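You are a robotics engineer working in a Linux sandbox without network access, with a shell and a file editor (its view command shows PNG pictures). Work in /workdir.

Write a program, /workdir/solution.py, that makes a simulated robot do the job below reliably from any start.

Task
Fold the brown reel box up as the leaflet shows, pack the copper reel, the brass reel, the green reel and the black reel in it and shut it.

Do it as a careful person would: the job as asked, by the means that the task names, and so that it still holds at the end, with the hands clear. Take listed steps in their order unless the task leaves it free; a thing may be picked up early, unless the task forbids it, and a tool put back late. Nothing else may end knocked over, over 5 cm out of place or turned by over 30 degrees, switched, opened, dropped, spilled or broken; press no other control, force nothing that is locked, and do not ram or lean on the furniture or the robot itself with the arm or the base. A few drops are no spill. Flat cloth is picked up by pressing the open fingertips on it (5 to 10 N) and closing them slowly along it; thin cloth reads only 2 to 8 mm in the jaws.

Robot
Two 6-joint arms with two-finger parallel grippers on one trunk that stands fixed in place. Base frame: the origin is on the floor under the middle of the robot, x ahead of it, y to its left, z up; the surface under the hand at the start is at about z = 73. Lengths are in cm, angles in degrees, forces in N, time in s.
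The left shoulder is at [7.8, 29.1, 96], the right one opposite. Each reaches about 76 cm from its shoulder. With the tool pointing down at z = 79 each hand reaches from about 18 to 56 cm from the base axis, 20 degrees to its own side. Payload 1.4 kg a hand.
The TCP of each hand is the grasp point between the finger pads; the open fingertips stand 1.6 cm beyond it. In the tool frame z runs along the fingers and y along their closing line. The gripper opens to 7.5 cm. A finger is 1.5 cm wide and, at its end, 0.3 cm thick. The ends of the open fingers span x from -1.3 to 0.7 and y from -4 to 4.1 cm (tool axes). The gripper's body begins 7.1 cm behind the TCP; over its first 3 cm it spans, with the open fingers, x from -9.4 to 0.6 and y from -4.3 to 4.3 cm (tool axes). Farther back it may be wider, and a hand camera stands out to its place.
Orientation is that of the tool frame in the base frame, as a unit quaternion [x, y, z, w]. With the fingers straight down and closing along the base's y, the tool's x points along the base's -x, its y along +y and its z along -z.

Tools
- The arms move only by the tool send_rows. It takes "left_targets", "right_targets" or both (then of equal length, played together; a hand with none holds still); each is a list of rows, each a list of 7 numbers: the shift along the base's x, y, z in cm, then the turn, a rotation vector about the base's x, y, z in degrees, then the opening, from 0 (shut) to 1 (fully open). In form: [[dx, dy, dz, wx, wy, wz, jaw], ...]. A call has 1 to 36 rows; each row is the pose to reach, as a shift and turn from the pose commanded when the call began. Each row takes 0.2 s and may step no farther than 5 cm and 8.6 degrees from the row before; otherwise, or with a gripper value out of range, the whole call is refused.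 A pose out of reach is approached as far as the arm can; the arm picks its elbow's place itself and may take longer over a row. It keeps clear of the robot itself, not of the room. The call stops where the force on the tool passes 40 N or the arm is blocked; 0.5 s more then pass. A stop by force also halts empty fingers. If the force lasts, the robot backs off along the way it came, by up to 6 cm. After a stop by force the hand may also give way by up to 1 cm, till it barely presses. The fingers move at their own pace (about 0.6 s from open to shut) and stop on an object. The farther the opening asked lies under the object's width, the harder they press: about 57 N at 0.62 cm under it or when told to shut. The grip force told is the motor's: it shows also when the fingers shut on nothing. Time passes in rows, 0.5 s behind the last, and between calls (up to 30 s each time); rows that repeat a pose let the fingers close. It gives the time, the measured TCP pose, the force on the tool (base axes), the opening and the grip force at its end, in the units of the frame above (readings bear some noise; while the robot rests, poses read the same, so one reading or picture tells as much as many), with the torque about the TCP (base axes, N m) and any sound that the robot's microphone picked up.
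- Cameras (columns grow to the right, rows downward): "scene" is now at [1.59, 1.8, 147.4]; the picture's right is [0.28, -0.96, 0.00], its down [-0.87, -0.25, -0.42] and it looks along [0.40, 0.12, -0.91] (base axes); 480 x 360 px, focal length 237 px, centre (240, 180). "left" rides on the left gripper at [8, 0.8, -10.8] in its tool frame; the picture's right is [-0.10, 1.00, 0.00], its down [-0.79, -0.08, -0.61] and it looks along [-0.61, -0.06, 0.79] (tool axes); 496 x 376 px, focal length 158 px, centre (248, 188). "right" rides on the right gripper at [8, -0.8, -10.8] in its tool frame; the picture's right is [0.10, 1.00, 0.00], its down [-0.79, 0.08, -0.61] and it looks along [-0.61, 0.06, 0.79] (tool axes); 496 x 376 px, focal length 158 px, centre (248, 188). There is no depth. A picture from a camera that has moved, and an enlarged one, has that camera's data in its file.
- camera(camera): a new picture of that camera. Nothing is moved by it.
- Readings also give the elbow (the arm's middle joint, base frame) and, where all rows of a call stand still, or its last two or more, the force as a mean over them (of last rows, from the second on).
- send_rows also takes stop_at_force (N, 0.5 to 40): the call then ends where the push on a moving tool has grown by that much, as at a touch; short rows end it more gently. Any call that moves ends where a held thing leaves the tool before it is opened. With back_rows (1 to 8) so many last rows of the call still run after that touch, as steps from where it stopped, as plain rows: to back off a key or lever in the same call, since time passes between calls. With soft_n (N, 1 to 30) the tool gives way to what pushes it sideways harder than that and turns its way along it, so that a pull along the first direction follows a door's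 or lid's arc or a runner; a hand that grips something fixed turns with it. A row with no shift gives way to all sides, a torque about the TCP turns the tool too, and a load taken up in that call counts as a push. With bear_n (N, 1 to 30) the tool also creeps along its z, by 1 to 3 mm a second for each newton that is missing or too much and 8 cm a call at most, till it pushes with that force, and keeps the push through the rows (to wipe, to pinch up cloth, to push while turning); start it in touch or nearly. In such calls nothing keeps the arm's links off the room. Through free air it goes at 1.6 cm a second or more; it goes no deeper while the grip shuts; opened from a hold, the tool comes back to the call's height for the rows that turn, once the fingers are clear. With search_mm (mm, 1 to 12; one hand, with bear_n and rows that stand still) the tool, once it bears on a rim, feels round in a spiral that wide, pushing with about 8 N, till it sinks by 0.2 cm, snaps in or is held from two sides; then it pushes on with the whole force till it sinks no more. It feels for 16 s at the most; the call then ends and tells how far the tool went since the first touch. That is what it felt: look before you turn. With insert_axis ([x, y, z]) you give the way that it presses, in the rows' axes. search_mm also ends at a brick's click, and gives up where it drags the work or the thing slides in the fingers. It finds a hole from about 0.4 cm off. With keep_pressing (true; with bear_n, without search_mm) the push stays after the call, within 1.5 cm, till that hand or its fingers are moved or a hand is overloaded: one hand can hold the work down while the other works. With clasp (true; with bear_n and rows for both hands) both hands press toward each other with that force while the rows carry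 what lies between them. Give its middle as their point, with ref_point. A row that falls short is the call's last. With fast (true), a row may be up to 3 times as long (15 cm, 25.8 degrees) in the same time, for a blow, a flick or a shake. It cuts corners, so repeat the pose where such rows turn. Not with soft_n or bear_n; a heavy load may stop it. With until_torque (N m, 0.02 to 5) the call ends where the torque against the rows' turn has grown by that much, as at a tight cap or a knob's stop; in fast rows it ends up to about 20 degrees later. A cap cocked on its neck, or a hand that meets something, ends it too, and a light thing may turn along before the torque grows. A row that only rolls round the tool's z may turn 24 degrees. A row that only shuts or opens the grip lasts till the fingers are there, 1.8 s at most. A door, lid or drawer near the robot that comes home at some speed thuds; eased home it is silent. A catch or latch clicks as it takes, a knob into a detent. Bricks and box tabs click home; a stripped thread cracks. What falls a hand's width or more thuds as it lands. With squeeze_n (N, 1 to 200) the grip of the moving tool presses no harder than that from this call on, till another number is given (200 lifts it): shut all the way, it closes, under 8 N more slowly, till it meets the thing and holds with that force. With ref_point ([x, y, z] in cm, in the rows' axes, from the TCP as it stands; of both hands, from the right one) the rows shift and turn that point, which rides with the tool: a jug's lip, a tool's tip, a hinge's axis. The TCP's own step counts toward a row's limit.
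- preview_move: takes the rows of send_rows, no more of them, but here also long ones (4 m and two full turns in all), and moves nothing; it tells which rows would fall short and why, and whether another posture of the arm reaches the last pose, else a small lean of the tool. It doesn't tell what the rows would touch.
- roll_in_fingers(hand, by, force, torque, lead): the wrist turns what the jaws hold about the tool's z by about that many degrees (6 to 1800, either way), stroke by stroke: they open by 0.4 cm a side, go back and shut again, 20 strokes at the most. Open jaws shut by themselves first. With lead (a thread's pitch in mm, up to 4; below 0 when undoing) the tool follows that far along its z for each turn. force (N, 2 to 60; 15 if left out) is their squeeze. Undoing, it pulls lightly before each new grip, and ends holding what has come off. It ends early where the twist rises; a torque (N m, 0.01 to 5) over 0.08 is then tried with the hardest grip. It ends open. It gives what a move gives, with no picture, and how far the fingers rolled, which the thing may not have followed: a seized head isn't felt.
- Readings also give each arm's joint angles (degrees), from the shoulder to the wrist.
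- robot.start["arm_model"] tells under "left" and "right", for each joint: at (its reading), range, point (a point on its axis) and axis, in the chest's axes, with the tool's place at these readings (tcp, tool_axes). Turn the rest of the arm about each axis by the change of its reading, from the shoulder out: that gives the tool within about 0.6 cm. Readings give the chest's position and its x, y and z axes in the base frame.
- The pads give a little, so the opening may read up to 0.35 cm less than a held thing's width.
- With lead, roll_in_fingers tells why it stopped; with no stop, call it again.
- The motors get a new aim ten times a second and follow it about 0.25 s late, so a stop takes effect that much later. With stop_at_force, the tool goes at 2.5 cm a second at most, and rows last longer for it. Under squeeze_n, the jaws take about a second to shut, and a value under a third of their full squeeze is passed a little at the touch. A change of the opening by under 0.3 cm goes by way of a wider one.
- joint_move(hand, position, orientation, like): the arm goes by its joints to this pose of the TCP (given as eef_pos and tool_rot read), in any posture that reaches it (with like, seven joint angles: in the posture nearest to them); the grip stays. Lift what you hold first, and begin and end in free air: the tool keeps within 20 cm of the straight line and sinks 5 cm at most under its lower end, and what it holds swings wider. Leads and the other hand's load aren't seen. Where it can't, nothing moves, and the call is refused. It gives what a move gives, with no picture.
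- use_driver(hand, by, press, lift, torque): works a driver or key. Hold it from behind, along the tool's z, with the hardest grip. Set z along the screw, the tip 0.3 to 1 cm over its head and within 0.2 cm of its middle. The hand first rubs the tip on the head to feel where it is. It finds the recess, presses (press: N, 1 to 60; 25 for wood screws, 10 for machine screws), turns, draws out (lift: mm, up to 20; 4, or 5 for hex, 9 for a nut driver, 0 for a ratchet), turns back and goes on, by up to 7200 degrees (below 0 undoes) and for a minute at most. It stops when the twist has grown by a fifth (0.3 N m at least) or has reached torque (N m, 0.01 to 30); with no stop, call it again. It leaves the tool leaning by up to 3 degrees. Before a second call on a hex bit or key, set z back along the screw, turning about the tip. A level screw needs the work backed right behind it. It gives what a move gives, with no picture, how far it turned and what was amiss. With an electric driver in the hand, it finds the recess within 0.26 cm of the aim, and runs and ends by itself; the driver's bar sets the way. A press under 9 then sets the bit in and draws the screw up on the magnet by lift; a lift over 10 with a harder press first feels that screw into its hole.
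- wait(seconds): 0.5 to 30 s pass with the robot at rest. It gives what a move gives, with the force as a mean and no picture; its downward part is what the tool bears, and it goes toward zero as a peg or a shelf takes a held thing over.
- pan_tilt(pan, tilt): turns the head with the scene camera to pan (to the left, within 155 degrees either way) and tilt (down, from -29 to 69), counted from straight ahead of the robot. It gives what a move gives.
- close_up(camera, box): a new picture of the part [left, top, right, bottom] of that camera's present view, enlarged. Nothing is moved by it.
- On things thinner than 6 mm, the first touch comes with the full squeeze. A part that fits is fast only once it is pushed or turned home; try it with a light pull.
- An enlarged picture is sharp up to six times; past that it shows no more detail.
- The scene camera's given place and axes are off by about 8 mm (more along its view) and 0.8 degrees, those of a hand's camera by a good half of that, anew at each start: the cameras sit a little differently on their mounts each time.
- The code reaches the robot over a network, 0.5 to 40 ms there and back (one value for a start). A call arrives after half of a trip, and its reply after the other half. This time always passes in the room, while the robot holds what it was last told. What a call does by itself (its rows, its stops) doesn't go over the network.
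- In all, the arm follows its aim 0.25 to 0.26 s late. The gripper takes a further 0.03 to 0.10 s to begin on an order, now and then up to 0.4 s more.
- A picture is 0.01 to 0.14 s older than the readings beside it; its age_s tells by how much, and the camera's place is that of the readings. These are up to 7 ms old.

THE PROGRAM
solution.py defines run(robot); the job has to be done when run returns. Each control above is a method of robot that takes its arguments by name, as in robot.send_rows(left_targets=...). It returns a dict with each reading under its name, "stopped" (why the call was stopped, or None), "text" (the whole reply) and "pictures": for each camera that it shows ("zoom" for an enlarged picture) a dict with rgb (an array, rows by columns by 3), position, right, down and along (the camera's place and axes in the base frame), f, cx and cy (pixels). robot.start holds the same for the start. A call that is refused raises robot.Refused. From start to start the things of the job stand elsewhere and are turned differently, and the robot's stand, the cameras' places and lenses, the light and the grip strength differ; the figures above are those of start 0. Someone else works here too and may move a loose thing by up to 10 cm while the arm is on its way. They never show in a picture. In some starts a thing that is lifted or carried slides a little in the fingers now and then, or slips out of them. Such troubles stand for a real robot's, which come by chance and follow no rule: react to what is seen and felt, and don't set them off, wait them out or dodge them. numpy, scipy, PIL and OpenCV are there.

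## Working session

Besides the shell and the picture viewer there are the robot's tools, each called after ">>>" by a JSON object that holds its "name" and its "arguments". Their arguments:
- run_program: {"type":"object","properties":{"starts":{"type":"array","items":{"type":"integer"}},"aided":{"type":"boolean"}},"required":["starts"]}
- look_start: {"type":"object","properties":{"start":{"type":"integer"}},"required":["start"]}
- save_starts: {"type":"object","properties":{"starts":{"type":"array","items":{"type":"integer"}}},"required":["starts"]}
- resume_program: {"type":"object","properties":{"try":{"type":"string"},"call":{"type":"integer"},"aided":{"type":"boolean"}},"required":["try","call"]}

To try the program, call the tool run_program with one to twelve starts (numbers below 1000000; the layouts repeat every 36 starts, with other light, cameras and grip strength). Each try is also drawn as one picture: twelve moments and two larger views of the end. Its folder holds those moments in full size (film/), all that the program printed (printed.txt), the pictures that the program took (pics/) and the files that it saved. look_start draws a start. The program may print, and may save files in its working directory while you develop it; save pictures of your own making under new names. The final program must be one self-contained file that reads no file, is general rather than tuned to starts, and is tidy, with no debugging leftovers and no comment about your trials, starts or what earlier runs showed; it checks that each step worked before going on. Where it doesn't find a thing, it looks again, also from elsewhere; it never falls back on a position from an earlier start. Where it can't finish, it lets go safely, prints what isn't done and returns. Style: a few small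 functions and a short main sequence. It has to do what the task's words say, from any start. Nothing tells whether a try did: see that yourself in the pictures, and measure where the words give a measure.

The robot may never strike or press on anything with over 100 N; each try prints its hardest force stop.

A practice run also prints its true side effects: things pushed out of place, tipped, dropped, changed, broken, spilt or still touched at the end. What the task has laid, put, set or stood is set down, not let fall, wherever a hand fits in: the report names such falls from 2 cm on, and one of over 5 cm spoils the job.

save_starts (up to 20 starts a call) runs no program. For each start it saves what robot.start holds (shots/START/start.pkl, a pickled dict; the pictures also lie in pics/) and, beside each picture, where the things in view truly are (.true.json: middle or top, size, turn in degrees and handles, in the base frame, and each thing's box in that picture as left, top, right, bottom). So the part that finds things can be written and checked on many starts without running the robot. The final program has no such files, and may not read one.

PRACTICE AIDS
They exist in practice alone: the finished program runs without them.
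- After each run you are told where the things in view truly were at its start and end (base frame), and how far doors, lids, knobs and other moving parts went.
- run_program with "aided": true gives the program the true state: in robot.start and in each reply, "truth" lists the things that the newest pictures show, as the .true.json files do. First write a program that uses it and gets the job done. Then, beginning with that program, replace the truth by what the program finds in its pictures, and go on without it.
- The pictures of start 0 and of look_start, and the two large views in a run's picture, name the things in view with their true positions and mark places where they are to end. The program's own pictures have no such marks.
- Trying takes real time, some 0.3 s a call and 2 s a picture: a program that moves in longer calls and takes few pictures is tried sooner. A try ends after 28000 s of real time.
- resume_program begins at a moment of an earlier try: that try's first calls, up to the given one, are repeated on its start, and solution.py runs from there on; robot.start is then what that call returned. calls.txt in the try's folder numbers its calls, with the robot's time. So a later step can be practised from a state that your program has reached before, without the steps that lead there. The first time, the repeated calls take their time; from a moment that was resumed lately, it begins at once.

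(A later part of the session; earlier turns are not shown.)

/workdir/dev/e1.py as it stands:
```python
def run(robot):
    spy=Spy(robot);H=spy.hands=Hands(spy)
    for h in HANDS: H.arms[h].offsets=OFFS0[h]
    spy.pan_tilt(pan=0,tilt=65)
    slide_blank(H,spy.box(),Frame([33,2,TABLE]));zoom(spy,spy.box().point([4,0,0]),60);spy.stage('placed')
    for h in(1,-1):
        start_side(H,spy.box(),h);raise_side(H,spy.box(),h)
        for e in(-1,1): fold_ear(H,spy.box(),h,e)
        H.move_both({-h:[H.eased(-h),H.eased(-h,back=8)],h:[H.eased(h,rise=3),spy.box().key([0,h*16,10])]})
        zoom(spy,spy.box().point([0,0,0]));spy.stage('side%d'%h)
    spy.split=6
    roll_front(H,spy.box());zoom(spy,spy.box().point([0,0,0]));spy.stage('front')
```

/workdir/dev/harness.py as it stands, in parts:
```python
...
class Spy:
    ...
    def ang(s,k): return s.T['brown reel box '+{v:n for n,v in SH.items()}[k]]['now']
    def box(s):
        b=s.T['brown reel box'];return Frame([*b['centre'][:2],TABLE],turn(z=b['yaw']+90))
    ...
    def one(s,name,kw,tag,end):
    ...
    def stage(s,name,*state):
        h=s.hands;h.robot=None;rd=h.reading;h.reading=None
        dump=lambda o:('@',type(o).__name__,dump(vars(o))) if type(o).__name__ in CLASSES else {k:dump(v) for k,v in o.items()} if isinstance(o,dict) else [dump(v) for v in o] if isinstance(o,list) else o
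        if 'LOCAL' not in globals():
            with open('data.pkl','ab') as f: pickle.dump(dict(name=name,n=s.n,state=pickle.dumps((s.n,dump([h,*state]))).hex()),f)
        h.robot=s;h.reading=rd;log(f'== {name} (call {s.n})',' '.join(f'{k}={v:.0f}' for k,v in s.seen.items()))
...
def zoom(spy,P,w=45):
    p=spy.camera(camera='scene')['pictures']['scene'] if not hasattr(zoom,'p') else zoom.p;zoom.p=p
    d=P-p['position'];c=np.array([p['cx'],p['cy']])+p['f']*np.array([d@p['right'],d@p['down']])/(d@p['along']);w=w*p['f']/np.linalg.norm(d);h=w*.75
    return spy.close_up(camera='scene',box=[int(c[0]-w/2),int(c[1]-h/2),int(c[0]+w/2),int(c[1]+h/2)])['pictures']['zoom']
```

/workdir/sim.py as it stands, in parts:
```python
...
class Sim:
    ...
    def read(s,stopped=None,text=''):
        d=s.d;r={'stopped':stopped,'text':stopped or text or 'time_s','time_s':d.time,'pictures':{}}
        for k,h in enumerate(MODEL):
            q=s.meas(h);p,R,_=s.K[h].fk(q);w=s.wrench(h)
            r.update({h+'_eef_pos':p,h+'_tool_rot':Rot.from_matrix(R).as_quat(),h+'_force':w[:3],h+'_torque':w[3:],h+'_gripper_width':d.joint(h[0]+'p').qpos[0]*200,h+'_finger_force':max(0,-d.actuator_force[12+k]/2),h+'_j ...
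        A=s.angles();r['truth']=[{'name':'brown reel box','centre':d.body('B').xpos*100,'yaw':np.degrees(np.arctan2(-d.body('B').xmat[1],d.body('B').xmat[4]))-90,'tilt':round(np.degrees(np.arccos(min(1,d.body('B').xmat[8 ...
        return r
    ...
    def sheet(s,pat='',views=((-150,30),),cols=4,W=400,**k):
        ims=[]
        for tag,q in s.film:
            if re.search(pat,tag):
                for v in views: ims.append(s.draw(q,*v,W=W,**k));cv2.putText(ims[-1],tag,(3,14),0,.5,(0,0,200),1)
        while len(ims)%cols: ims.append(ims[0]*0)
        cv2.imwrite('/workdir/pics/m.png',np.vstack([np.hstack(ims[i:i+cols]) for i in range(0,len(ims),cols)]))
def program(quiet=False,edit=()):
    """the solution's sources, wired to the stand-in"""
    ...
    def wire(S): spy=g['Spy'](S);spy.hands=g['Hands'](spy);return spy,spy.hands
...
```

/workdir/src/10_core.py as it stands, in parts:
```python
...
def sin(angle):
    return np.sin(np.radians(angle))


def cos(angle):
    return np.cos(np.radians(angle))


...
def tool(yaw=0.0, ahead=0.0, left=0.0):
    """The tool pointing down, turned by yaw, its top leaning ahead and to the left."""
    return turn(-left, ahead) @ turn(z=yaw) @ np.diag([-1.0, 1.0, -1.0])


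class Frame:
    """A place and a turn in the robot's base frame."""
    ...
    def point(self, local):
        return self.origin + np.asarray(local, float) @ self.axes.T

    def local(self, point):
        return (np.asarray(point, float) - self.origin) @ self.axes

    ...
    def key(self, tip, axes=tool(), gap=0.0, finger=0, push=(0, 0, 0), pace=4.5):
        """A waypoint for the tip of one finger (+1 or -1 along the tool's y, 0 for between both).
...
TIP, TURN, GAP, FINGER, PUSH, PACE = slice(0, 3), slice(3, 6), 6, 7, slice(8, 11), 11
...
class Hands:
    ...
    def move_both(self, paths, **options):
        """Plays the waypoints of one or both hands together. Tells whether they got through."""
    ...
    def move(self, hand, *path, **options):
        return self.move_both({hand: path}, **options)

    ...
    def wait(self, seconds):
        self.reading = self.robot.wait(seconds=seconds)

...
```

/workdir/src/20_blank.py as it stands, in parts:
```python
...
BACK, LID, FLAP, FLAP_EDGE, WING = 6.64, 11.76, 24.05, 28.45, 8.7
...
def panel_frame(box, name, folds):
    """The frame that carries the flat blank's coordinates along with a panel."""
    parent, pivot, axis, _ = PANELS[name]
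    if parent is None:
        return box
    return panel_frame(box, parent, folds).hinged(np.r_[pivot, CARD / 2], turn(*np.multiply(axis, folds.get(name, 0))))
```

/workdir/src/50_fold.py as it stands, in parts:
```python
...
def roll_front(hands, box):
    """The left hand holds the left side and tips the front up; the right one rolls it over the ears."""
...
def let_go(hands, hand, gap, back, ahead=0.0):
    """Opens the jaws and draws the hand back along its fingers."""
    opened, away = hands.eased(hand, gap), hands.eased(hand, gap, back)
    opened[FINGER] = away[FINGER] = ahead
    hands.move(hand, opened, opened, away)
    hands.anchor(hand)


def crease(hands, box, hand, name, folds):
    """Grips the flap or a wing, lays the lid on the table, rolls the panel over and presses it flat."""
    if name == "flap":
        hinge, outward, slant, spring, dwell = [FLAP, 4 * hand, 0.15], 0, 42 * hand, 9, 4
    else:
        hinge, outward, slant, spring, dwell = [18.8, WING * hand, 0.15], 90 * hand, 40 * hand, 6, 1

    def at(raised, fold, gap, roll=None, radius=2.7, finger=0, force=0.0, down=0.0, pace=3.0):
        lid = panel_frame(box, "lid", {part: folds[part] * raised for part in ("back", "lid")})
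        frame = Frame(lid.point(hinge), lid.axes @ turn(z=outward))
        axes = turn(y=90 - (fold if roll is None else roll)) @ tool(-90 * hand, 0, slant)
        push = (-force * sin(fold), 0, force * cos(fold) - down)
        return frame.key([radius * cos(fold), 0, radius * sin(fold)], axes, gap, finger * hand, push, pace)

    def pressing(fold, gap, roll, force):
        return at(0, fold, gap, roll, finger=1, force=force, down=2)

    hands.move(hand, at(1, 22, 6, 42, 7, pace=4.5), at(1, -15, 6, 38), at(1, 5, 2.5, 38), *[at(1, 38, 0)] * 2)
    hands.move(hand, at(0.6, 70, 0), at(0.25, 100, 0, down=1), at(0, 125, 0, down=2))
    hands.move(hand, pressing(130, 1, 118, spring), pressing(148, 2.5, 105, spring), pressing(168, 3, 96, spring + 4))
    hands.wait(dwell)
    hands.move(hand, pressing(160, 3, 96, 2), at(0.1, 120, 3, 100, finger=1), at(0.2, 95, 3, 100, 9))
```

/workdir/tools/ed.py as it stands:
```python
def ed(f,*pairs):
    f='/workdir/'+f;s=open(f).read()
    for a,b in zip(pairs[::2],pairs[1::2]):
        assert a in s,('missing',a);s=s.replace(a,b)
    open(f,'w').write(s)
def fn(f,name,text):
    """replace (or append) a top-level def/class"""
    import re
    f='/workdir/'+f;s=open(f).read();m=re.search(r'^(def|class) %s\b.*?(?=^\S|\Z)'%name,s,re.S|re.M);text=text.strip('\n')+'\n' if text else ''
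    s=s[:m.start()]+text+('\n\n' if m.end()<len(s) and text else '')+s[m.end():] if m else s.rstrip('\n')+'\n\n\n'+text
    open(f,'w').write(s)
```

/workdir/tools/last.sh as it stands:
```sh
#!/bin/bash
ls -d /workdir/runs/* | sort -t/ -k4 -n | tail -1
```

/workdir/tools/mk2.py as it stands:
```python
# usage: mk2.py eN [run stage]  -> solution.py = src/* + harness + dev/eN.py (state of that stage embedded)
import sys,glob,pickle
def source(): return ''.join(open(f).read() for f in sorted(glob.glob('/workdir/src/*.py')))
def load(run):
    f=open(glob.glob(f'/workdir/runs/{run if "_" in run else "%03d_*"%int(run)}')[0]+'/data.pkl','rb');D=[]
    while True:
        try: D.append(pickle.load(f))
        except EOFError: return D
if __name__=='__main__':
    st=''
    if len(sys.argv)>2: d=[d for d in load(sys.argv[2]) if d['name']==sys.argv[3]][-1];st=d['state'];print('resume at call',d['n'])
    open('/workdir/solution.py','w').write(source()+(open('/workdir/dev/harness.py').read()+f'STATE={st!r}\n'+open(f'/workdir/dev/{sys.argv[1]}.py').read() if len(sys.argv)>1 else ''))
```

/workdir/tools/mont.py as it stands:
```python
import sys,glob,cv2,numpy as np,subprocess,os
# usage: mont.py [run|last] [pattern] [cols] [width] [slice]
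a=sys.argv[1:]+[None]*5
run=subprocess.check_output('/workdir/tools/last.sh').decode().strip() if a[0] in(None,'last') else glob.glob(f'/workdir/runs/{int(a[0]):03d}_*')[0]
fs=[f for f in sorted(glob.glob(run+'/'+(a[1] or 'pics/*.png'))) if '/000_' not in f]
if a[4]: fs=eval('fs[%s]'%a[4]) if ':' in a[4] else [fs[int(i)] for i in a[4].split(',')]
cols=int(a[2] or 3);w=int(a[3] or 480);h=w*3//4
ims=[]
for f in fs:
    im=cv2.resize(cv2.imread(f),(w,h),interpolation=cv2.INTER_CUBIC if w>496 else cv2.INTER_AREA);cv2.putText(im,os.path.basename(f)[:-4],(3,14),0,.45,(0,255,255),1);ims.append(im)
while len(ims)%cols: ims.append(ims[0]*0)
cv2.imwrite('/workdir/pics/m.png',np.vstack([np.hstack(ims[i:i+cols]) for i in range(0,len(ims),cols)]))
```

```bash
cd /workdir && PYTHONPATH=tools python3 - <<'EOF'
from ed import *
fn('src/50_fold.py','raise_back','''
def behind_lid(box, hand, angle, v, ahead=0.0, up=0.0, pace=2.0):
    """The shut fingertips on the outside of the lid, which has come so far round from the table."""
    folds = {"back": min(angle, 90), "lid": max(angle - 90, 0)}
    tip = box.local(panel_frame(box, "lid", folds).point([19.5, v * hand, -0.4]))
    return box.key(tip, tool(0, 0, 54 * hand), push=(ahead, -hand * max(up, 0) / 2, up), pace=pace)


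def raise_back(hands, box, hand, edge):
    """The fingers get under the lid's edge and lift it till the back wall stands."""
    v = edge - 2.5
    hands.move(hand, behind_lid(box, hand, 40, edge + 4, pace=4), behind_lid(box, hand, 7, edge + 2, pace=4),
               behind_lid(box, hand, 7, v),
               *[behind_lid(box, hand, angle, v, -3 * sin(angle), 3 * cos(angle)) for angle in (20, 40, 60, 80, 105, 128)])
    hands.wait(2)
    hands.move(hand, behind_lid(box, hand, 90, v, pace=3), behind_lid(box, hand, 52, v, pace=3),
               behind_lid(box, hand, 52, edge + 3, pace=3))


def hold_front(hands, box, hand):
    def at(height, gap):
        return box.key([-6.3, 2.5 * hand, height], tool(-90 * hand, 0, 20 * hand), gap)

    hands.move(hand, at(9, 5), at(1.8, 5), at(1.8, 2), at(1.8, 0), at(1.8, 0))


def shut_lid(hands, box, hand):
    """One hand stands against the front wall; the other brings the lid over and presses it home."""
    def stop(u, height):
        return box.key([u, 2.5 * hand, height], tool(90 * hand, -22, -25 * hand), pace=3)

    def at(angle, ahead=0.0, up=0.0, pace=1.0):
        return behind_lid(box, hand, angle, 5.7, ahead, up, pace)

    hands.move_both({-hand: [stop(-8.2, 8), stop(-8.2, 1.2), stop(-7.3, 1.2)],
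                     hand: [behind_lid(box, hand, 50, 15, pace=4), behind_lid(box, hand, 33, 12, pace=4), at(33, pace=3)]})
    hands.move(hand, at(60, -2, pace=2), at(90, -3, -1.5, 2), at(115, -3.5, -2.5), at(140, -3, -3), at(160, -3, -4),
               at(179, -3, -6), at(179, -3, -16))
    hands.wait(3)
    hands.move_both({hand: [at(178), at(150, pace=2), behind_lid(box, hand, 130, 16, pace=4)],
                     -hand: [stop(-7.3, 1.2), stop(-8.5, 2), stop(-8.5, 9)]})
''')
EOF
cat > loc/u3.py <<'EOF'
import sys,time;sys.path.insert(0,'/workdir');from sim import *
g=program();globals().update(g);t=time.time()
S=Sim((33,0,0),rest=dict(LS=83,RS=83,LF=78,RF=77,LB=88,RB=88));spy,H=wire(S);g['QUIET']=1
roll_front(H,spy.box());S.film=[];g['QUIET']=0;F=lambda:dict(back=spy.ang('BW'),lid=spy.ang('LID'))
raise_back(H,spy.box(),1,13);crease(H,spy.box(),1,'flap',F());crease(H,spy.box(),1,('wing',1),F())
let_go(H,-1,3.5,7);H.move(-1,spy.box().key([8,-18,12]));hold_front(H,spy.box(),1);crease(H,spy.box(),-1,('wing',-1),F());raise_back(H,spy.box(),-1,8.8);let_go(H,1,3.5,7)
spy.split=int(sys.argv[1]);shut_lid(H,spy.box(),-1)
S.sheet('shut',[(-50,20)],span=36,at=(4,0,8),cols=6,W=300)
EOF
python3 loc/u3.py 5 | cut -c1-200
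```

```text
#9 raise_back t=25 box(33.5,0.1,0.3;1/2) RB=90 LB=90 FW=91 BW=90 LID=26 LW=10 |l e1.6,0.9,-0.9 F13 w-0.05 LW:l_finn=11 LW:l_tipn=12 BW:LB=3 BW:RB=3 LW:l_tipp=5
#10 raise_back(w) t=27 BW:LB=3 BW:RB=2 LW:l_tipp=5
#11 raise_back t=29 box(33.5,0.2,0.1;1/0) RB=89 BW=46 LID=8 LW=-0 |l F10 w-0.05 BW:LB=3 BW:RB=2 LW:l_tipp=4 LW:l_finn=2
#12 crease t=33 LB=88 LID=14 FL=29 |l e-1.1,-0.0,0.4 F9 w0.37/57 FL:l_tipp=57 FL:l_tipn=57 FL:l_finp=3
#13 crease t=34 BW=-0 LID=3 FL=123 |l F6 w0.37/57 FL:l_tipp=59 FL:l_tipn=57
#14 crease t=36 LID=-0 FL=102 |l e2.3,0.6,0.7 F16 w3.05/5 FL:l_tipp=24 FL:l_tipn=20 LID:l_tipn=3
#15 crease(w) t=41 LID:l_tipn=6 FL:l_tipp=9
#16 crease t=43 BW=21 LID=8 FL=65 |l F2 w3.00 LID:l_tipn=6 FL:l_tipp=9 FL:l_finp=3
#17 crease t=46 |l e-0.9,3.5,-1.9 F2 w6.00 >>stopped: the force passed its limit !!ik left [10, 55, 137, -88, 64, 41] 2.9 
#18 crease t=50 box(33.7,-0.1,0.0;-2/0) LS=92 BW=3 LID=4 |l e-0.5,0.7,-0.7 F11 w-0.05 LW:l_tipp=34 LW:l_tipn=32 LS:l_cam=4 BW:LB=2
#19 crease t=51 BW=-0 LID=0 |l e-0.9,2.8,0.7 F16 w2.94 LID:l_tipn=19
#20 crease(w) t=52 LID:l_tipn=18
#21 crease t=54 BW=20 LID=7 |l F6 w3.00 LID:l_tipn=16
#22 let_go t=55 LS=88 |r F4 w3.50 
#23 <module> t=59 |r F9 w-0.05 
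#24 hold_front t=63 box(33.4,-0.2,0.0;-2/0) |l e-0.5,0.2,-0.4 F2 w1.01/57 FW:l_tipn=57 IW:l_tipp=57
#25 crease t=67 BW=11 RW=32 |r e0.5,-1.1,-1.2 F7 w0.37/57 !!ik right [10, 55, 138, -88, 66, 41] 3.2 FW:l_tipn=57 IW:l_tipp=57 r_cam:table=72 RW:r_tipn=57 RW:r_tipp=57
#26 crease t=70 RS=92 BW=0 LID=-0 RW=118 |r e0.2,0.9,1.2 F14 w0.37/57 FW:l_tipn=58 IW:l_tipp=57 RW:r_tipp=59 RW:r_tipn=59 RS:r_cam=3
#27 crease t=71 RW=176 |r e0.2,0.9,0.3 F12 w2.96 FW:l_tipn=57 IW:l_tipp=57 RW:r_tipp=21 RW:r_tipn=24 LID:r_tipp=6
#28 crease(w) t=72 FW:l_tipn=57 IW:l_tipp=57 LID:r_tipp=5 RW:r_tipn=6
#29 crease t=74 BW=20 LID=7 RW=99 |r F6 w3.00 FW:l_tipn=57 IW:l_tipp=57 LID:r_tipp=4 RW:r_tipn=6
#30 raise_back t=81 box(32.6,-0.5,0.0;-5/0) RB=90 LB=90 BW=90 LID=25 RW=93 |r e1.3,-0.4,-0.2 F11 w-0.05 FW:l_tipn=58 IW:l_tipp=57 RW:r_finp=2 BW:RB=2 LID:r_finp=2 LID:r_tipp=2 BW:LB=2 LID:r_tipn=6
#31 raise_back(w) t=83 FW:l_tipn=58 IW:l_tipp=56 BW:LB=2 BW:RB=2 LID:r_tipn=5
#32 raise_back t=85 box(32.9,-0.4,0.0;-3/0) RB=89 LB=89 BW=46 LID=8 |r F9 w-0.05 FW:l_tipn=58 IW:l_tipp=57 BW:RB=2 LID:r_tipn=3 LID:r_finp=2
#33 let_go t=86 RS=88 |l F3 w3.50 FW:l_tipn=57 IW:l_tipp=56
#34 shut_lid.5 t=87 |l F4 w-0.05 |r F8 w-0.05  GAP-0.2,l_body,plate
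#35 shut_lid.10 t=89 |l F7 w-0.05 |r F2 w-0.05  GAP0.1,l_motor,plate
#36 shut_lid.5 t=90 box(32.8,-0.2,0.7;-4/5) BW=61 LID=12 |r F9 w-0.05  GAP1.1,l_body,plate
#37 shut_lid.10 t=91 box(32.8,-0.3,1.0;-5/9) BW=87 LID=17 |r F9 w-0.05 FW:l_finp=4 LID:r_tipn=2 GAP1.1,l_body,plate
#38 shut_lid.15 t=93 RB=91 LB=91 BW=90 LID=37 |r F11 w-0.05 FW:l_finp=4 BW:LB=3 BW:RB=3 LID:r_tipn=6 GAP1.1,l_body,plate
#39 shut_lid.20 t=94 box(31.7,0.3,0.0;-8/0) LID=44 FL=63 |r F18 w-0.05 FW:l_finp=3 BW:LB=4 BW:RB=4 LID:r_tipn=16 FL:l_body=5 FW:l_tipp=6 l_tipn:table=6 GAP1.1,l_body,plate
#40 shut_lid.25 t=95 box(31.3,1.1,0.0;-2/0) RB=89 LB=89 BW=80 LID=62 FL=55 |r e3.9,1.1,2.8 F27 w-0.05 l_tipn:table=8 FW:l_tipp=10 BW:LB=2 BW:RB=2 LID:r_tipn=28 FL:l_body=12 FW:l_finp=3 RB:RW=7 GAP1.1,
#41 shut_lid(w) t=98 box(31.2,1.4,0.0;-1/0) FL=63 l_tipn:table=7 FW:l_tipp=9 FW:l_finp=8 LID:r_tipn=28 FL:l_body=10 RB:RW=8
#42 shut_lid.5 t=100 box(31.9,0.2,0.5;-14/4) BW=85 LID=49 FL=72 |l F16 w-0.05 |r F4 w-0.05 l_tipn:table=5 FW:l_finp=7 LID:r_tipn=20 FL:l_body=7 RB:RW=3 FW:l_tipp=2 l_body:plate=11 GAP-0.4,l_body,plate
#43 shut_lid.10 t=101 box(32.4,-3.2,0.3;-44/1) BW=66 LID=38 FL=63 |l e0.1,2.6,-7.1 F1 w-0.05 |r e0.7,4.0,-0.9 F3 w-0.05 >>stopped: the force passed its limit l_body:plate=46 LID:r_tipn=2 FW:l_finp=2 G
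```

View /workdir/pics/m.png

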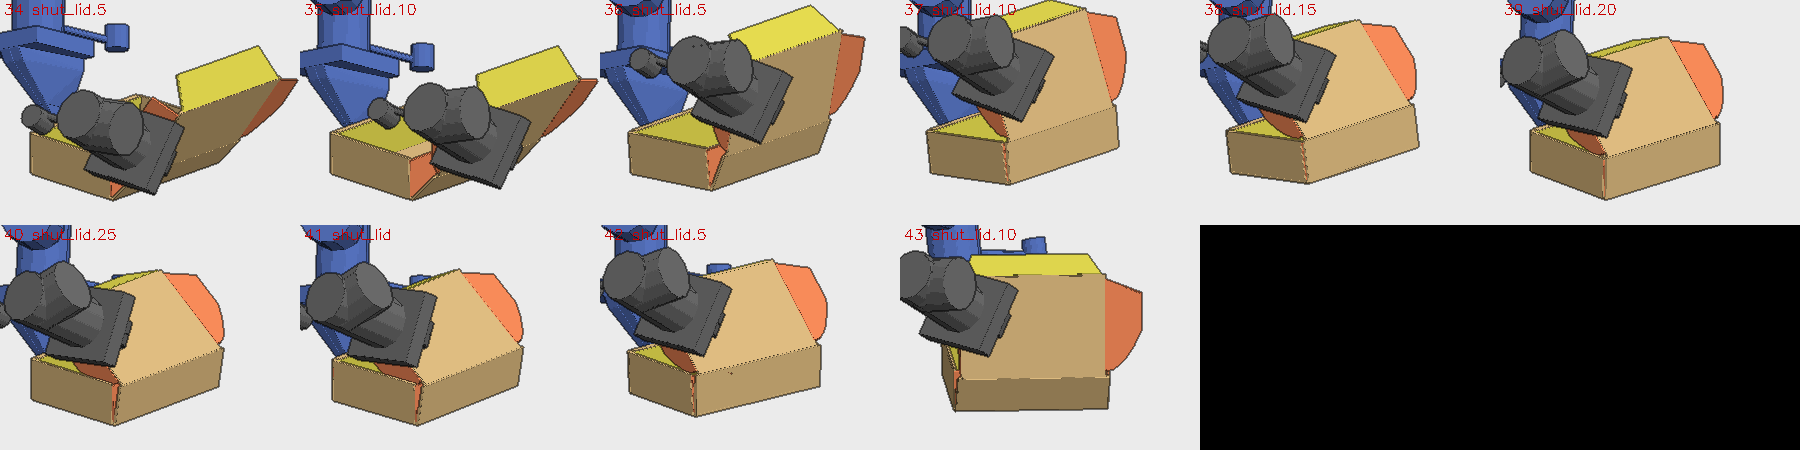

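```bash
cd /workdir && cat > mc.py <<'EOF'
"""Monte-Carlo over the stand-in: trial(g,seed) -> short string; variants = source edits"""
import sys,os;os.environ['OMP_NUM_THREADS']=os.environ['OPENBLAS_NUM_THREADS']='1';sys.path.insert(0,'/workdir')
from sim import *
import multiprocessing as mp
def noisy(g,spy,S,sd=.15):
    b=spy.box();return g['Frame'](b.origin+np.r_[S.rng.normal(0,sd,2),0],b.axes@g['turn'](z=S.rng.normal(0,.5)))
def place(seed,x=33): r=np.random.default_rng(seed+999);return (x+r.normal(0,.3),r.uniform(-3,4),r.normal(0,2))
def _one(a):
    trial,edit,seed=a;g=program(True,edit);bad=[];g['log']=lambda *t:bad.append(' '.join(map(str,t)))
    try: r=trial(g,seed)
    except g['GiveUp'] as e: r='giveup '+str(e)[:20]
    t=' '.join(bad);gap=min([(9,'')]+[(float(a),b) for a,b in re.findall(r'GAP(-?[\d.]+),(\S+)',t)])
    return r+('!stop' if 'stopped' in t else '')+('!ik' if '!!ik' in t else '')+('!cam' if re.search('_(cam|stalk|body|motor|m5)[:=]',t) else '')+(f'!{gap[1]}{gap[0]:.1f}' if gap[0]<1.1 else '')
def mc(trial,variants=((),),n=10):
    with mp.Pool(2) as p:
        for v in variants: print([b for a,b in v],' '.join(p.map(_one,[(trial,v,s) for s in range(n)])),flush=True)
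EOF
PYTHONPATH=tools python3 - <<'EOF'
from ed import *
ed('src/50_fold.py','90 * hand, 40 * hand, 6, 1','90 * hand, 25 * hand, 7, 1','42 * hand, 9, 4','42 * hand, 11, 4','radius=2.7','radius=3.0','return at(0, fold, gap, roll, finger=1, force=force, down=2)','return at(0, fold, gap, roll, 3.3, 1, force)','at(0, 125, 0, down=2))','at(0, 128, 0, down=2))','tool(90 * hand, -22, -25 * hand)','tool(90 * hand, -18, -20 * hand)')
EOF
cat > loc/m1.py <<'EOF'
import sys;sys.path.insert(0,'/workdir');from mc import *
TRAY=dict(LS=83,RS=83,LF=78,RF=77,LB=88,RB=88,FW=90,WT=90,IW=90)
def flap(g,seed):
    S=Sim(place(seed),seed,1,dict(TRAY,BW=47,LID=8));spy,H=g['wire'](S);g['hold_front'](H,noisy(g,spy,S),-1);H.move(1,g['behind_lid'](spy.box(),1,52,16,pace=4))
    g['crease'](H,noisy(g,spy,S),1,'flap',dict(back=47+S.rng.normal(0,2),lid=8));return '%.0f'%spy.ang('FL')
def wing(g,seed):
    S=Sim(place(seed),seed,1,dict(TRAY,BW=20,LID=7,FL=100));spy,H=g['wire'](S);g['hold_front'](H,noisy(g,spy,S),-1);H.move(1,spy.box().key([20,6,11],g['tool'](-90,-10,42)))
    g['crease'](H,noisy(g,spy,S),1,('wing',1),dict(back=20+S.rng.normal(0,2),lid=7));return '%.0f'%spy.ang('LW')
if __name__=='__main__':
  for t in(flap,wing): mc(t,[(),[('pressing(130, 1, 118, spring)','pressing(135, 0.6, 124, spring + 2), pressing(140, 1.5, 118, spring + 2)')]])
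EOF
time python3 loc/m1.py
```

```text
[] 77 88 92 86 84 86 91 83 67 68
['pressing(135, 0.6, 124, spring + 2), pressing(140, 1.5, 118, spring + 2)'] 77 86 88 91 84 85 90 82 69 89
[] 75!stop!ik 98 60!stop!ik 68!stop!ik 74!stop!ik 76!stop!ik 97 98!stop!ik 97 96
['pressing(135, 0.6, 124, spring + 2), pressing(140, 1.5, 118, spring + 2)'] 74!stop!ik 98 59!stop!ik 68!stop!ik 76!stop!ik 76!stop!ik 96 66!stop!ik 97 96
real	0m28.935s
user	0m47.852s
sys	0m0.178s
```

```bash
cd /workdir && cat > loc/one.py <<'EOF'
# usage: one.py module trial seed [split] [regex]
import sys,re;sys.path[:0]=['/workdir','/workdir/loc'];from mc import *
m=__import__(sys.argv[1]);g=program();w=g['wire'];keep=[]
def wire(S): spy,H=w(S);spy.split=int((sys.argv+[0])[4]);keep.append(S);return spy,H
g['wire']=wire;pat=(sys.argv+['',''])[5];g['log']=lambda *t:re.search(pat,t[0]) and print(' '.join(t)[:230].replace('IW:r_tipn=57','').replace('FW:r_tipp=57',''))
print(getattr(m,sys.argv[2])(g,int(sys.argv[3])))
if len(sys.argv)>6: keep[0].sheet(pat,**eval('dict(%s)'%sys.argv[6]))
EOF
python3 loc/one.py m1 flap 0 3 'crease' | tail -9;python3 loc/one.py m1 flap 1 3 'crease' | tail -8 | head -4; python3 loc/one.py m1 wing 2 0 crease | head -3
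```

```text
#19 crease.9 t=18 LID=-0 FL=120 |l e-0.0,-0.1,0.7 F10 w0.37/57 FL:l_tipp=59 FL:l_tipn=58
#20 crease.3 t=19 FL=157 |l F8 w1.04/3 FL:l_tipp=24 FL:l_tipn=23
#21 crease.6 t=20 FL=168 |l F11 w2.51 FL:l_tipp=12 FL:l_tipn=3 LID:l_tipn=3
#22 crease.9 t=21 box(32.5,-1.5,0.0;-4/0) FL=173 |l F19 w2.96 LID:l_tipn=8 FL:l_tipp=8
#23 crease(w) t=25 LID:l_tipn=10 FL:l_tipp=7
#24 crease.3 t=26 FL=157 |l F5 w3.00 LID:l_tipn=8 FL:l_tipp=6
#25 crease.6 t=27 BW=19 LID=7 FL=104 |l F8 w3.00 FL:l_tipp=4
#26 crease.9 t=28 BW=24 FL=87 |l e-0.4,0.1,-0.2 F3 w3.00 
87
#19 crease.3 t=19 box(31.9,1.4,0.0;5/0) |l F5 w1.05/4 FL:l_tipp=24 FL:l_tipn=20
#20 crease.6 t=20 FL=163 |l F12 w2.54/4 FL:l_tipp=10
#21 crease.9 t=20 FL=172 |l F20 w2.97 FL:l_tipp=10 LID:l_tipn=5
#22 crease(w) t=24 FL=173 LID:l_tipn=9 FL:l_tipp=10
#3 crease t=11 BW=20 LW=33 |l e0.1,0.5,-0.3 F6 w0.37/57 LW:l_tipp=58 LW:l_tipn=57
#4 crease t=15 BW=0 LID=0 LW=115 |l e-0.1,-0.2,1.2 F84 w0.37/57 >>stopped: the force passed its limit !!ik left [42, 96, 17, 88, 134, 33] 11.6 LW:l_tipp=58 LW:l_tipn=58
#5 crease t=15 LW=104 |l e-0.0,2.1,3.2 F9 w0.61/10 >>stopped: the force passed its limit !!ik left [40, 81, 25, 65, 121, 31] 0.0 LW:l_tipp=24 LW:l_tipn=23
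```

```bash
cd /workdir && PYTHONPATH=tools python3 - <<'EOF'
from ed import *
ed('src/50_fold.py','pressing(160, 3, 96, 2), at(0.1, 120, 3, 100, finger=1), at(0.2, 95, 3, 100, 9))','pressing(155, 4, 95, 3), pressing(115, 6, 95, 1), at(0, 110, 6, 100, 14, 1, pace=4))','25 * hand, 7, 1','30 * hand, 7, 1','at(0, 128, 0, down=2))','at(0, 122, 0, down=2))','pressing(130, 1, 118','pressing(128, 1, 114','[18.8, WING','[18.4, WING')
ed('loc/m1.py','place(seed)','place(seed,31)',"[(),[('pressing(130, 1, 118, spring)','pressing(135, 0.6, 124, spring + 2), pressing(140, 1.5, 118, spring + 2)')]]","[(),[('at(0, 122, 0','at(0, 122 + 14 * (name == \"flap\"), 0'),('pressing(128, 1, 114','pressing(138, 1, 114 + 10 * (name == \"flap\")')],[('hand, 11, 4','hand, 13, 4'),('hand, 7, 1','hand, 9, 1')]]")
EOF
time python3 loc/m1.py
```

```text
[] 103 101 101 103 102 103 103 69 68 68
['at(0, 122 + 14 * (name == "flap"), 0', 'pressing(138, 1, 114 + 10 * (name == "flap")'] 102 101 101 103 103 102 102 101 75 99
['hand, 13, 4', 'hand, 9, 1'] 104 101 102 103 103 103 103 101 68 68
[] 98 97 97 98 97 96 96 97 97!cam 96
['at(0, 122 + 14 * (name == "flap"), 0', 'pressing(138, 1, 114 + 10 * (name == "flap")'] 98 97 97 98 97 96 96 96 97!cam 96
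['hand, 13, 4', 'hand, 9, 1'] 98 98 98 99 97 97 96 97 97!cam 96
real	0m43.028s
user	1m11.374s
sys	0m0.199s
```

```bash
cd /workdir && PYTHONPATH=tools python3 - <<'EOF'
from ed import *
ed('src/50_fold.py','slant, spring, dwell =','slant, rolled, spring, dwell =','42 * hand, 11, 4','42 * hand, 140, 12, 4','30 * hand, 7, 1','30 * hand, 122, 8, 0.5','at(0, 122, 0, down=2))','at(0, rolled, 0, down=2))','pressing(128, 1, 114, spring), pressing(148,','pressing(rolled + 8, 1, rolled - 8, spring), pressing(155,')
fn('src/50_fold.py','hold_front','''
def on_front(box, hand, height=1.7, gap=0.0, down=0.0):
    return box.key([-6.3, 2.5 * hand, height], tool(-90 * hand, 0, 20 * hand), gap, push=(0, 0, -down))


def hold_front(hands, box, hand):
    hands.move(hand, on_front(box, hand, 9, 5), on_front(box, hand, gap=5), on_front(box, hand, gap=2), *[on_front(box, hand)] * 2)


def carry(hands, box, hand, x):
    """The hand that holds the front wall slides the box nearer or farther."""
    hands.move(hand, on_front(Frame([x, *box.origin[1:]]), hand, down=2))
''')
EOF
cat > dev/lid.py <<'EOF'
def lid(spy,H,look=lambda n:None,first=0):
    F=lambda:dict(back=spy.ang('BW'),lid=spy.ang('LID'))
    if first<1:
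        carry(H,spy.box(),-1,31);raise_back(H,spy.box(),1,13);look('raised');crease(H,spy.box(),1,'flap',F());look('flap')
    if first<2:
        crease(H,spy.box(),1,('wing',1),F());let_go(H,-1,3.5,7);H.move(-1,spy.box().key([8,-18,12]));look('lw');hold_front(H,spy.box(),1);crease(H,spy.box(),-1,('wing',-1),F());look('rw')
    if first<3:
        raise_back(H,spy.box(),-1,8.8);carry(H,spy.box(),1,35);let_go(H,1,3.5,7);look('up')
    shut_lid(H,spy.box(),-1);look('shut')
EOF
cat > loc/u3.py <<'EOF'
import sys,time;sys.path.insert(0,'/workdir');from sim import *
g=program();exec(open('dev/lid.py').read(),g);globals().update(g);t=time.time()
S=Sim((33,0,0),rest=dict(LS=83,RS=83,LF=78,RF=77,LB=88,RB=88));spy,H=wire(S);g['QUIET']=1
roll_front(H,spy.box())
def look(n):
    if n=='up': g['QUIET']=0;spy.stage(n);spy.split=int(sys.argv[1])
lid(spy,H,look)
S.sheet('shut',[(130,20)],span=30,at=(2,0,8),cols=6,W=300)
EOF
python3 loc/u3.py 5 | cut -c1-200
```

```text
== up (call 35) RS=88 LS=89 RF=89 LF=89 RB=89 LB=89 BW=46 LID=5 FW=91 WT=90 IW=90 LW=95 FL=102 RW=95
#36 shut_lid.5 t=86 |l F3 w-0.05 |r F12 w-0.05 
#37 shut_lid.10 t=88 |l F7 w-0.05 |r F13 w-0.05 
#38 shut_lid.5 t=89 box(35.0,-0.3,0.7;-1/5) BW=64 LID=10 |r F10 w-0.05 FW:l_finp=2
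#39 shut_lid.10 t=90 box(35.1,-0.4,1.1;-2/9) BW=90 LID=14 |r F10 w-0.05 FW:l_finp=4 LID:r_tipn=3
#40 shut_lid.15 t=92 box(35.0,-0.5,1.3;-2/11) RB=91 LB=91 LID=40 |r F11 w-0.05 FW:l_finp=4 BW:LB=3 BW:RB=3 LID:r_tipn=6
#41 shut_lid.20 t=93 box(34.0,-0.7,0.0;-8/0) RB=92 LB=92 LID=74 |r F10 w-0.05 FW:l_finp=4 BW:LB=4 BW:RB=4 LID:r_tipn=8 FL:l_body=2 FW:l_tipp=5
#42 shut_lid.25 t=94 LID=93 |r e1.5,-0.4,-0.6 F19 w-0.05 FW:l_tipp=3 FW:l_finp=2 BW:LB=5 BW:RB=5 LID:r_tipn=19 LID:RB=7 LB:LID=7 B:FL=6
#43 shut_lid(w) t=97 box(33.6,-0.6,0.0;-6/0) B:FL=7 FW:l_tipp=4 FW:l_finp=5 BW:LB=5 BW:RB=5 LB:LID=2 LID:RB=2 LID:r_tipn=20
#44 shut_lid.5 t=99 box(32.8,-0.4,0.5;-9/2) RB=89 LB=89 BW=79 LID=61 |l F6 w-0.05 |r F3 w-0.05 B:FL=5 FW:l_finp=5 BW:LB=4 BW:RB=4 LID:r_tipn=16 RB:RW=2
#45 shut_lid.10 t=100 box(32.2,-5.6,3.0;-47/17) BW=52 LID=51 |l F3 w-0.05 |r F7 w-0.05 
```

```bash
cd /workdir && PYTHONPATH=tools python3 - <<'EOF'
from ed import *
ed('tools/mk2.py',"open('/workdir/dev/harness.py').read()+","open('/workdir/dev/harness.py').read()+open('/workdir/dev/lid.py').read()+")
ed('src/50_fold.py',"""    hands.move_both({hand: [at(178), at(150, pace=2), behind_lid(box, hand, 130, 16, pace=4)],
""","""    hands.move_both({hand: [at(178), at(165), behind_lid(box, hand, 160, 16, pace=3)],
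""")
ed('dev/e1.py',"spy.stage('front')","""spy.stage('front');spy.split=0
    if spy.ang('IW')>80: lid(spy,H,lambda n:(zoom(spy,spy.box().point([8,0,3])),spy.stage(n)))""")
EOF
python3 tools/mk2.py e1
```

```text
(no output)
```

>>> {"name": "run_program", "arguments": {"starts": [0], "aided": true}}

```text
start 0: the program ran to its end; ended at 254 s after 98 calls; force stops 2, the hardest at 40 N; side effects: st slide was pushed out of place; picture: runs/031_start0/film.png
truly, at the start (base frame, cm): brown reel box middle [38.1, 4.8, 73.1], turned -96.0 degrees; copper reel middle [19.8, -11.7, 74.0], turned -4.0 degrees; brown reel box inside top [38.3, 4.8, 73.3], turned -96.0 degrees; brass reel middle [21.8, 30.1, 74.0], turned -62.0 degrees; green reel middle [32.0, -16.0, 74.0], turned -86.0 degrees; black reel middle [53.9, 26.8, 74.0], turned -71.0 degrees; brown reel box right side middle [36.9, -6.9, 73.1], turned to 0.0 degrees (shut 90.0, open 0.0); brown reel box right front ear middle [27.7, -5.9, 73.1], turned to -0.0 degrees (shut 90.0, open 0.0); brown reel box right back ear middle [46.0, -7.8, 73.1], turned to 0.0 degrees (shut 90.0, open 0.0); brown reel box front wall middle [28.9, 5.7, 73.1], turned to -0.0 degrees (shut 90.0, open 0.0); brown reel box left front ear middle [30.1, 17.4, 73.1], turned to -0.0 degrees (shut 90.0, open 0.0); brown reel box wall top middle [26.1, 6.0, 73.1], turned to -0.0 degrees (shut 90.0, open 0.0); brown reel box inner wall middle [23.2, 6.3, 73.1], turned to -0.0 degrees (shut 90.0, open 0.0); brown reel box left side middle [39.3, 16.4, 73.1], turned to 0.0 degrees (shut 90.0, open 0.0); brown reel box back wall middle [47.3, 3.8, 73.1], turned to -0.0 degrees (shut 90.0, open 0.0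); brown reel box right lid wing middle [55.1, -7.7, 73.1], turned to 0.0 degrees (shut 90.0, open 0.0)
truly, at the end (base frame, cm): brown reel box middle [57.7, -1.9, 73.1], turned -165.0 degrees; copper reel middle [19.0, -12.8, 74.0], turned -4.0 degrees; brown reel box inside top [57.7, -2.0, 73.3], turned -165.0 degrees; brass reel middle [21.8, 30.1, 74.0], turned -62.0 degrees; green reel middle [30.9, -16.9, 74.0], turned -94.0 degrees; black reel middle [53.9, 26.8, 74.0], turned -71.0 degrees; brown reel box inner wall middle [55.0, 8.3, 78.5], turned to 79.5 degrees (shut 90.0, open 0.0); brown reel box wall top middle [54.8, 9.0, 76.1], turned to 2.7 degrees (shut 90.0, open 0.0); brown reel box right side middle [47.7, -4.5, 75.4], turned to 63.1 degrees (shut 90.0, open 0.0); brown reel box front wall middle [55.4, 6.7, 74.5], turned to 32.0 degrees (shut 90.0, open 0.0); brown reel box right front ear middle [47.9, 3.7, 76.6], turned to 58.8 degrees (shut 90.0, open 0.0); brown reel box left front ear middle [62.4, 6.9, 76.1], turned to 71.3 degrees (shut 90.0, open 0.0); brown reel box right back ear middle [51.8, -10.1, 76.7], turned to 87.5 degrees (shut 90.0, open 0.0); brown reel box left side middle [66.9, 0.6, 75.7], turned to 79.9 degrees (shut 90.0, open 0.0); brown reel box back wall middle [60.0, -10.8, 73.4], turned to 6.6 degrees (shut 90.0, open 0.0); brown reel box left back ear middle [65.9, -6.4, 76.2], turned to 87.3 degrees (shut 90.0, open 0.0)
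truly, parts that move: brown reel box right side turns from 90 (shut) to 0 (open) degrees: 0 at the start, 0 to 143 on the way, 63.1 at the end; brown reel box right front ear turns from 90 (shut) to 0 (open) degrees: -0 at the start, -18.7 to 137 on the way, 58.8 at the end; brown reel box right back ear turns from 90 (shut) to 0 (open) degrees: 0 at the start, -18.7 to 153 on the way, 87.5 at the end; brown reel box front wall turns from 90 (shut) to 0 (open) degrees: -0 at the start, -0 to 90.6 on the way, 32 at the end; brown reel box left front ear turns from 90 (shut) to 0 (open) degrees: -0 at the start, -15.4 to 131.7 on the way, 71.3 at the end; brown reel box wall top turns from 90 (shut) to 0 (open) degrees: -0 at the start, -0 to 59.2 on the way, 2.7 at the end; brown reel box inner wall turns from 90 (shut) to 0 (open) degrees: -0 at the start, -0 to 133.3 on the way, 79.5 at the end; brown reel box left side turns from 90 (shut) to 0 (open) degrees: 0 at the start, 0 to 142 on the way, 79.9 at the end
```

```bash
cd /workdir; grep -n '>>\|==' $(tools/last.sh)/log.txt | head -8 | cut -c1-250; sed -n '/== side-1/,$p' $(tools/last.sh)/log.txt; python3 tools/mont.py last 'pics/*zoom*.png' 3 480 2:
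```

```text
2:== placed (call 4) 
20:== side1 (call 23) LS=79 LF=72 LB=90
38:== side-1 (call 42) LS=79 LF=72 LB=90 RS=82 RF=75 RB=89
48:#52 roll_front.18 t=147 box(33.6,2.3,0.0;-2/0) RS=76 LS=88 RF=85 LF=88 FW=75 BW=18 |l e-0.6,0.2,-0.4 F13 w0.22/56 |r e0.5,0.0,0.1 F1 w0.00 >>left hand out of reach, approached as far as the arm can: row 6 (row 6: the arm would meet the robot's bod
54:== front (call 59) LS=91 LF=90 LB=90 RS=87 RF=90 RB=89 BW=18 FW=91 WT=58 IW=122 LW=2
59:== raised (call 64) LS=91 LF=90 LB=90 RS=87 RF=90 RB=89 BW=44 FW=91 WT=58 IW=122 LW=2 LID=37
61:#66 crease t=175 box(31.3,3.6,0.1;-2/0) WT=59 IW=120 |l e6.1,1.4,9.3 F1 w0.01 >>stopped in row 9 (left hand): the arm was blocked; the commanded pose is now the measured one 
65:== flap (call 70) LS=91 LF=90 LB=90 RS=87 RF=90 RB=89 BW=-0 FW=91 WT=59 IW=120 LW=2 LID=6 FL=0
== side-1 (call 42) LS=79 LF=72 LB=90 RS=82 RF=75 RB=89
#43 roll_front.6 t=133 |l F2 w1.79 |r F2 w0.00 
#44 roll_front.12 t=134 |l F3 w3.70 |r F2 w0.00 
#45 roll_front.18 t=137 LS=82 |l F1 w0.20/57 |r F1 w0.00 
#46 roll_front.6 t=138 box(34.9,2.1,4.3;-3/39) BW=38 |l F6 w0.20/57 
#47 roll_front.12 t=139 box(35.5,2.1,4.9;-3/45) BW=44 |l e-0.3,0.4,-0.1 F6 w0.20/57 
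#48 roll_front.6 t=141 |r F3 w0.00 
#49 roll_front.12 t=142 |r F1 w0.00 
#50 roll_front.6 t=144 box(36.3,1.9,5.3;1/45) LS=87 FW=16 WT=9 IW=8 LW=2 |l F4 w0.20/57 |r F5 w0.00 
#51 roll_front.12 t=145 box(34.5,2.0,2.5;-1/20) RS=78 LS=84 RF=79 LF=83 FW=53 BW=20 |l F6 w0.22/57 |r F3 w0.00 
#52 roll_front.18 t=147 box(33.6,2.3,0.0;-2/0) RS=76 LS=88 RF=85 LF=88 FW=75 BW=18 |l e-0.6,0.2,-0.4 F13 w0.22/56 |r e0.5,0.0,0.1 F1 w0.00 >>left hand out of reach, approached as far as the arm can: row 6 (row 6: the arm would meet the robot's body; short by 1.1 cm and 3.0 degrees) 
#53 roll_front.6 t=149 RS=81 RF=96 LF=90 FW=91 WT=39 IW=56 |r F9 w7.05 
#54 roll_front.12 t=151 RS=83 RF=90 FW=89 WT=30 IW=97 |r e2.6,0.5,1.5 F9 w4.54 
#55 roll_front.6 t=152 RS=85 WT=42 IW=118 |r e1.8,0.5,0.9 F10 w1.91/46 
#56 roll_front.6 t=153 RS=87 LS=91 FW=91 WT=56 IW=123 |l e-0.7,0.2,-0.4 F15 w0.19/57 
#57 roll_front.6 t=155 box(33.9,4.5,0.8;0/4) WT=58 IW=122 |l e-5.3,2.1,-2.9 F5 w2.55/1 
== front (call 59) LS=91 LF=90 LB=90 RS=87 RF=90 RB=89 BW=18 FW=91 WT=58 IW=122 LW=2
#60 carry t=156 box(33.2,4.0,0.6;0/5) |r e2.0,0.8,0.7 F7 w0.82/56 
#61 raise_back t=163 LID=37 LW=6 |l F4 w0.01 
#62 raise_back(w) t=165 
#63 raise_back t=167 BW=44 LW=2 |l F2 w0.01 
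== raised (call 64) LS=91 LF=90 LB=90 RS=87 RF=90 RB=89 BW=44 FW=91 WT=58 IW=122 LW=2 LID=37
#65 crease t=172 box(33.3,3.0,0.5;-6/4) LID=27 FL=2 |l e1.4,0.6,1.1 F4 w0.01 
#66 crease t=175 box(31.3,3.6,0.1;-2/0) WT=59 IW=120 |l e6.1,1.4,9.3 F1 w0.01 >>stopped in row 9 (left hand): the arm was blocked; the commanded pose is now the measured one 
#67 crease t=179 BW=-0 LID=0 FL=0 |l e-3.2,-1.3,-0.9 F19 w2.98 
#68 crease(w) t=184 
#69 crease t=186 LID=6 |l e-0.5,-0.6,-1.2 F3 w5.99 
== flap (call 70) LS=91 LF=90 LB=90 RS=87 RF=90 RB=89 BW=-0 FW=91 WT=59 IW=120 LW=2 LID=6 FL=0
#71 crease t=190 |l e0.1,2.7,0.3 F1 w5.94 >>stopped in row 17 (left hand): the force on the tool passed its limit at 40 N (the readings are from after the stop); the commanded pose is now the measured one 
#72 crease t=193 box(31.6,3.1,0.1;-5/0) LID=0 LW=118 |l e0.5,-0.9,1.2 F5 w0.20/57 
#73 crease t=195 LW=166 |l e0.3,0.4,0.0 F12 w2.96 
#74 crease(w) t=196 
#75 crease t=197 LID=9 LW=91 |l e0.1,0.5,-0.1 F2 w6.01 
#76 let_go t=199 box(28.6,1.3,3.8;-3/26) LS=88 FW=84 WT=39 IW=92 LW=88 |r e0.5,0.6,1.0 F3 w3.55/2 
#78 lid t=203 box(43.6,-8.4,8.9;-47/32) RS=89 LS=89 FW=90 WT=36 IW=129 BW=-3 |r e2.2,7.9,1.5 F13 w2.15/57 
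== lw (call 79) LS=89 LF=90 LB=90 RS=89 RF=90 RB=89 BW=-3 FW=90 WT=36 IW=129 LW=88 LID=9 FL=0
#80 hold_front t=209 box(38.1,-8.7,5.6;-38/39) LS=92 LB=88 WT=24 IW=133 BW=32 |l e6.3,-0.3,5.1 F15 w0.00 
#81 crease t=213 box(41.5,-18.0,0.5;-23/4) RS=79 LS=80 RF=75 LF=77 RB=88 FW=43 WT=4 IW=82 |r e-7.7,-1.4,-6.3 F2 w6.15 >>right hand out of reach, approached as far as the arm can: row 16 (row 16: the arm would meet the robot's body; short by 1.3 cm and 3.0 degrees) >>stopped in row 17 (right hand): the force on the tool passed its limit at 40 N (the readings are from after the stop); the commanded pose is now the measured one !!ik right [-2, 56, 175, -88, 83, 36] 20.4 
#82 crease t=216 box(65.4,-18.1,3.4;-52/22) RS=74 RF=72 LF=85 BW=40 |r e8.9,3.5,6.0 F19 w0.28/57 
#83 crease t=219 box(62.1,-17.1,0.0;-64/0) RF=74 LF=76 |r e2.1,2.5,-0.7 F10 w2.95 
#84 crease(w) t=220 
#85 crease t=222 box(58.7,-14.3,0.1;-60/0) BW=30 LID=17 |r e-0.4,-0.1,-0.3 F4 w5.94 
== rw (call 86) LS=80 LF=76 LB=88 RS=74 RF=74 RB=88 BW=30 FW=43 WT=4 IW=82 LW=88 LID=17 FL=0
#87 raise_back t=228 box(56.6,2.4,0.5;-82/4) BW=25 LID=14 |r e-2.3,0.9,-2.4 F3 w0.00 
#88 raise_back(w) t=231 
#89 raise_back t=233 box(57.7,1.8,0.0;-75/0) BW=11 |r e-0.5,-0.2,-0.8 F3 w0.00 
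#90 carry t=235 LID=10 |l e0.1,0.4,0.2 F3 w0.00 
#91 let_go t=236 |l e0.6,0.1,0.8 F2 w3.52 
== up (call 93) LS=80 LF=76 LB=88 RS=74 RF=74 RB=88 BW=11 FW=43 WT=4 IW=82 LW=88 LID=10 FL=0
#94 shut_lid t=241 box(58.1,-1.5,0.4;-71/3) RS=76 LF=72 FW=31 BW=9 LID=9 |l e-1.9,1.4,-0.3 F6 w0.00 |r e-0.6,-0.1,-0.8 F2 w0.00 !!ik left [19, 69, 49, 69, 64, -118] 2.2 
#95 shut_lid t=247 box(57.8,-2.0,0.4;-76/2) RS=41 RF=59 IW=80 BW=7 |r e-3.5,0.0,-4.9 F1 w0.00 >>stopped in row 26 (right hand): the arm was blocked (hand on something outside); the commanded pose is now the measured one 
#96 shut_lid(w) t=251 box(57.8,-2.0,0.9;-76/5) 
#97 shut_lid t=254 box(57.7,-1.9,0.0;-75/0) RS=63 |l e-1.5,2.0,-0.1 F1 w0.00 |r e-0.8,-0.5,-1.1 F3 w0.00 !!ik left [17, 62, 45, 81, 64, -118] 2.3 
== shut (call 98) LS=80 LF=72 LB=88 RS=63 RF=59 RB=88 BW=7 FW=31 WT=4 IW=80 LW=88 LID=9 FL=0
```

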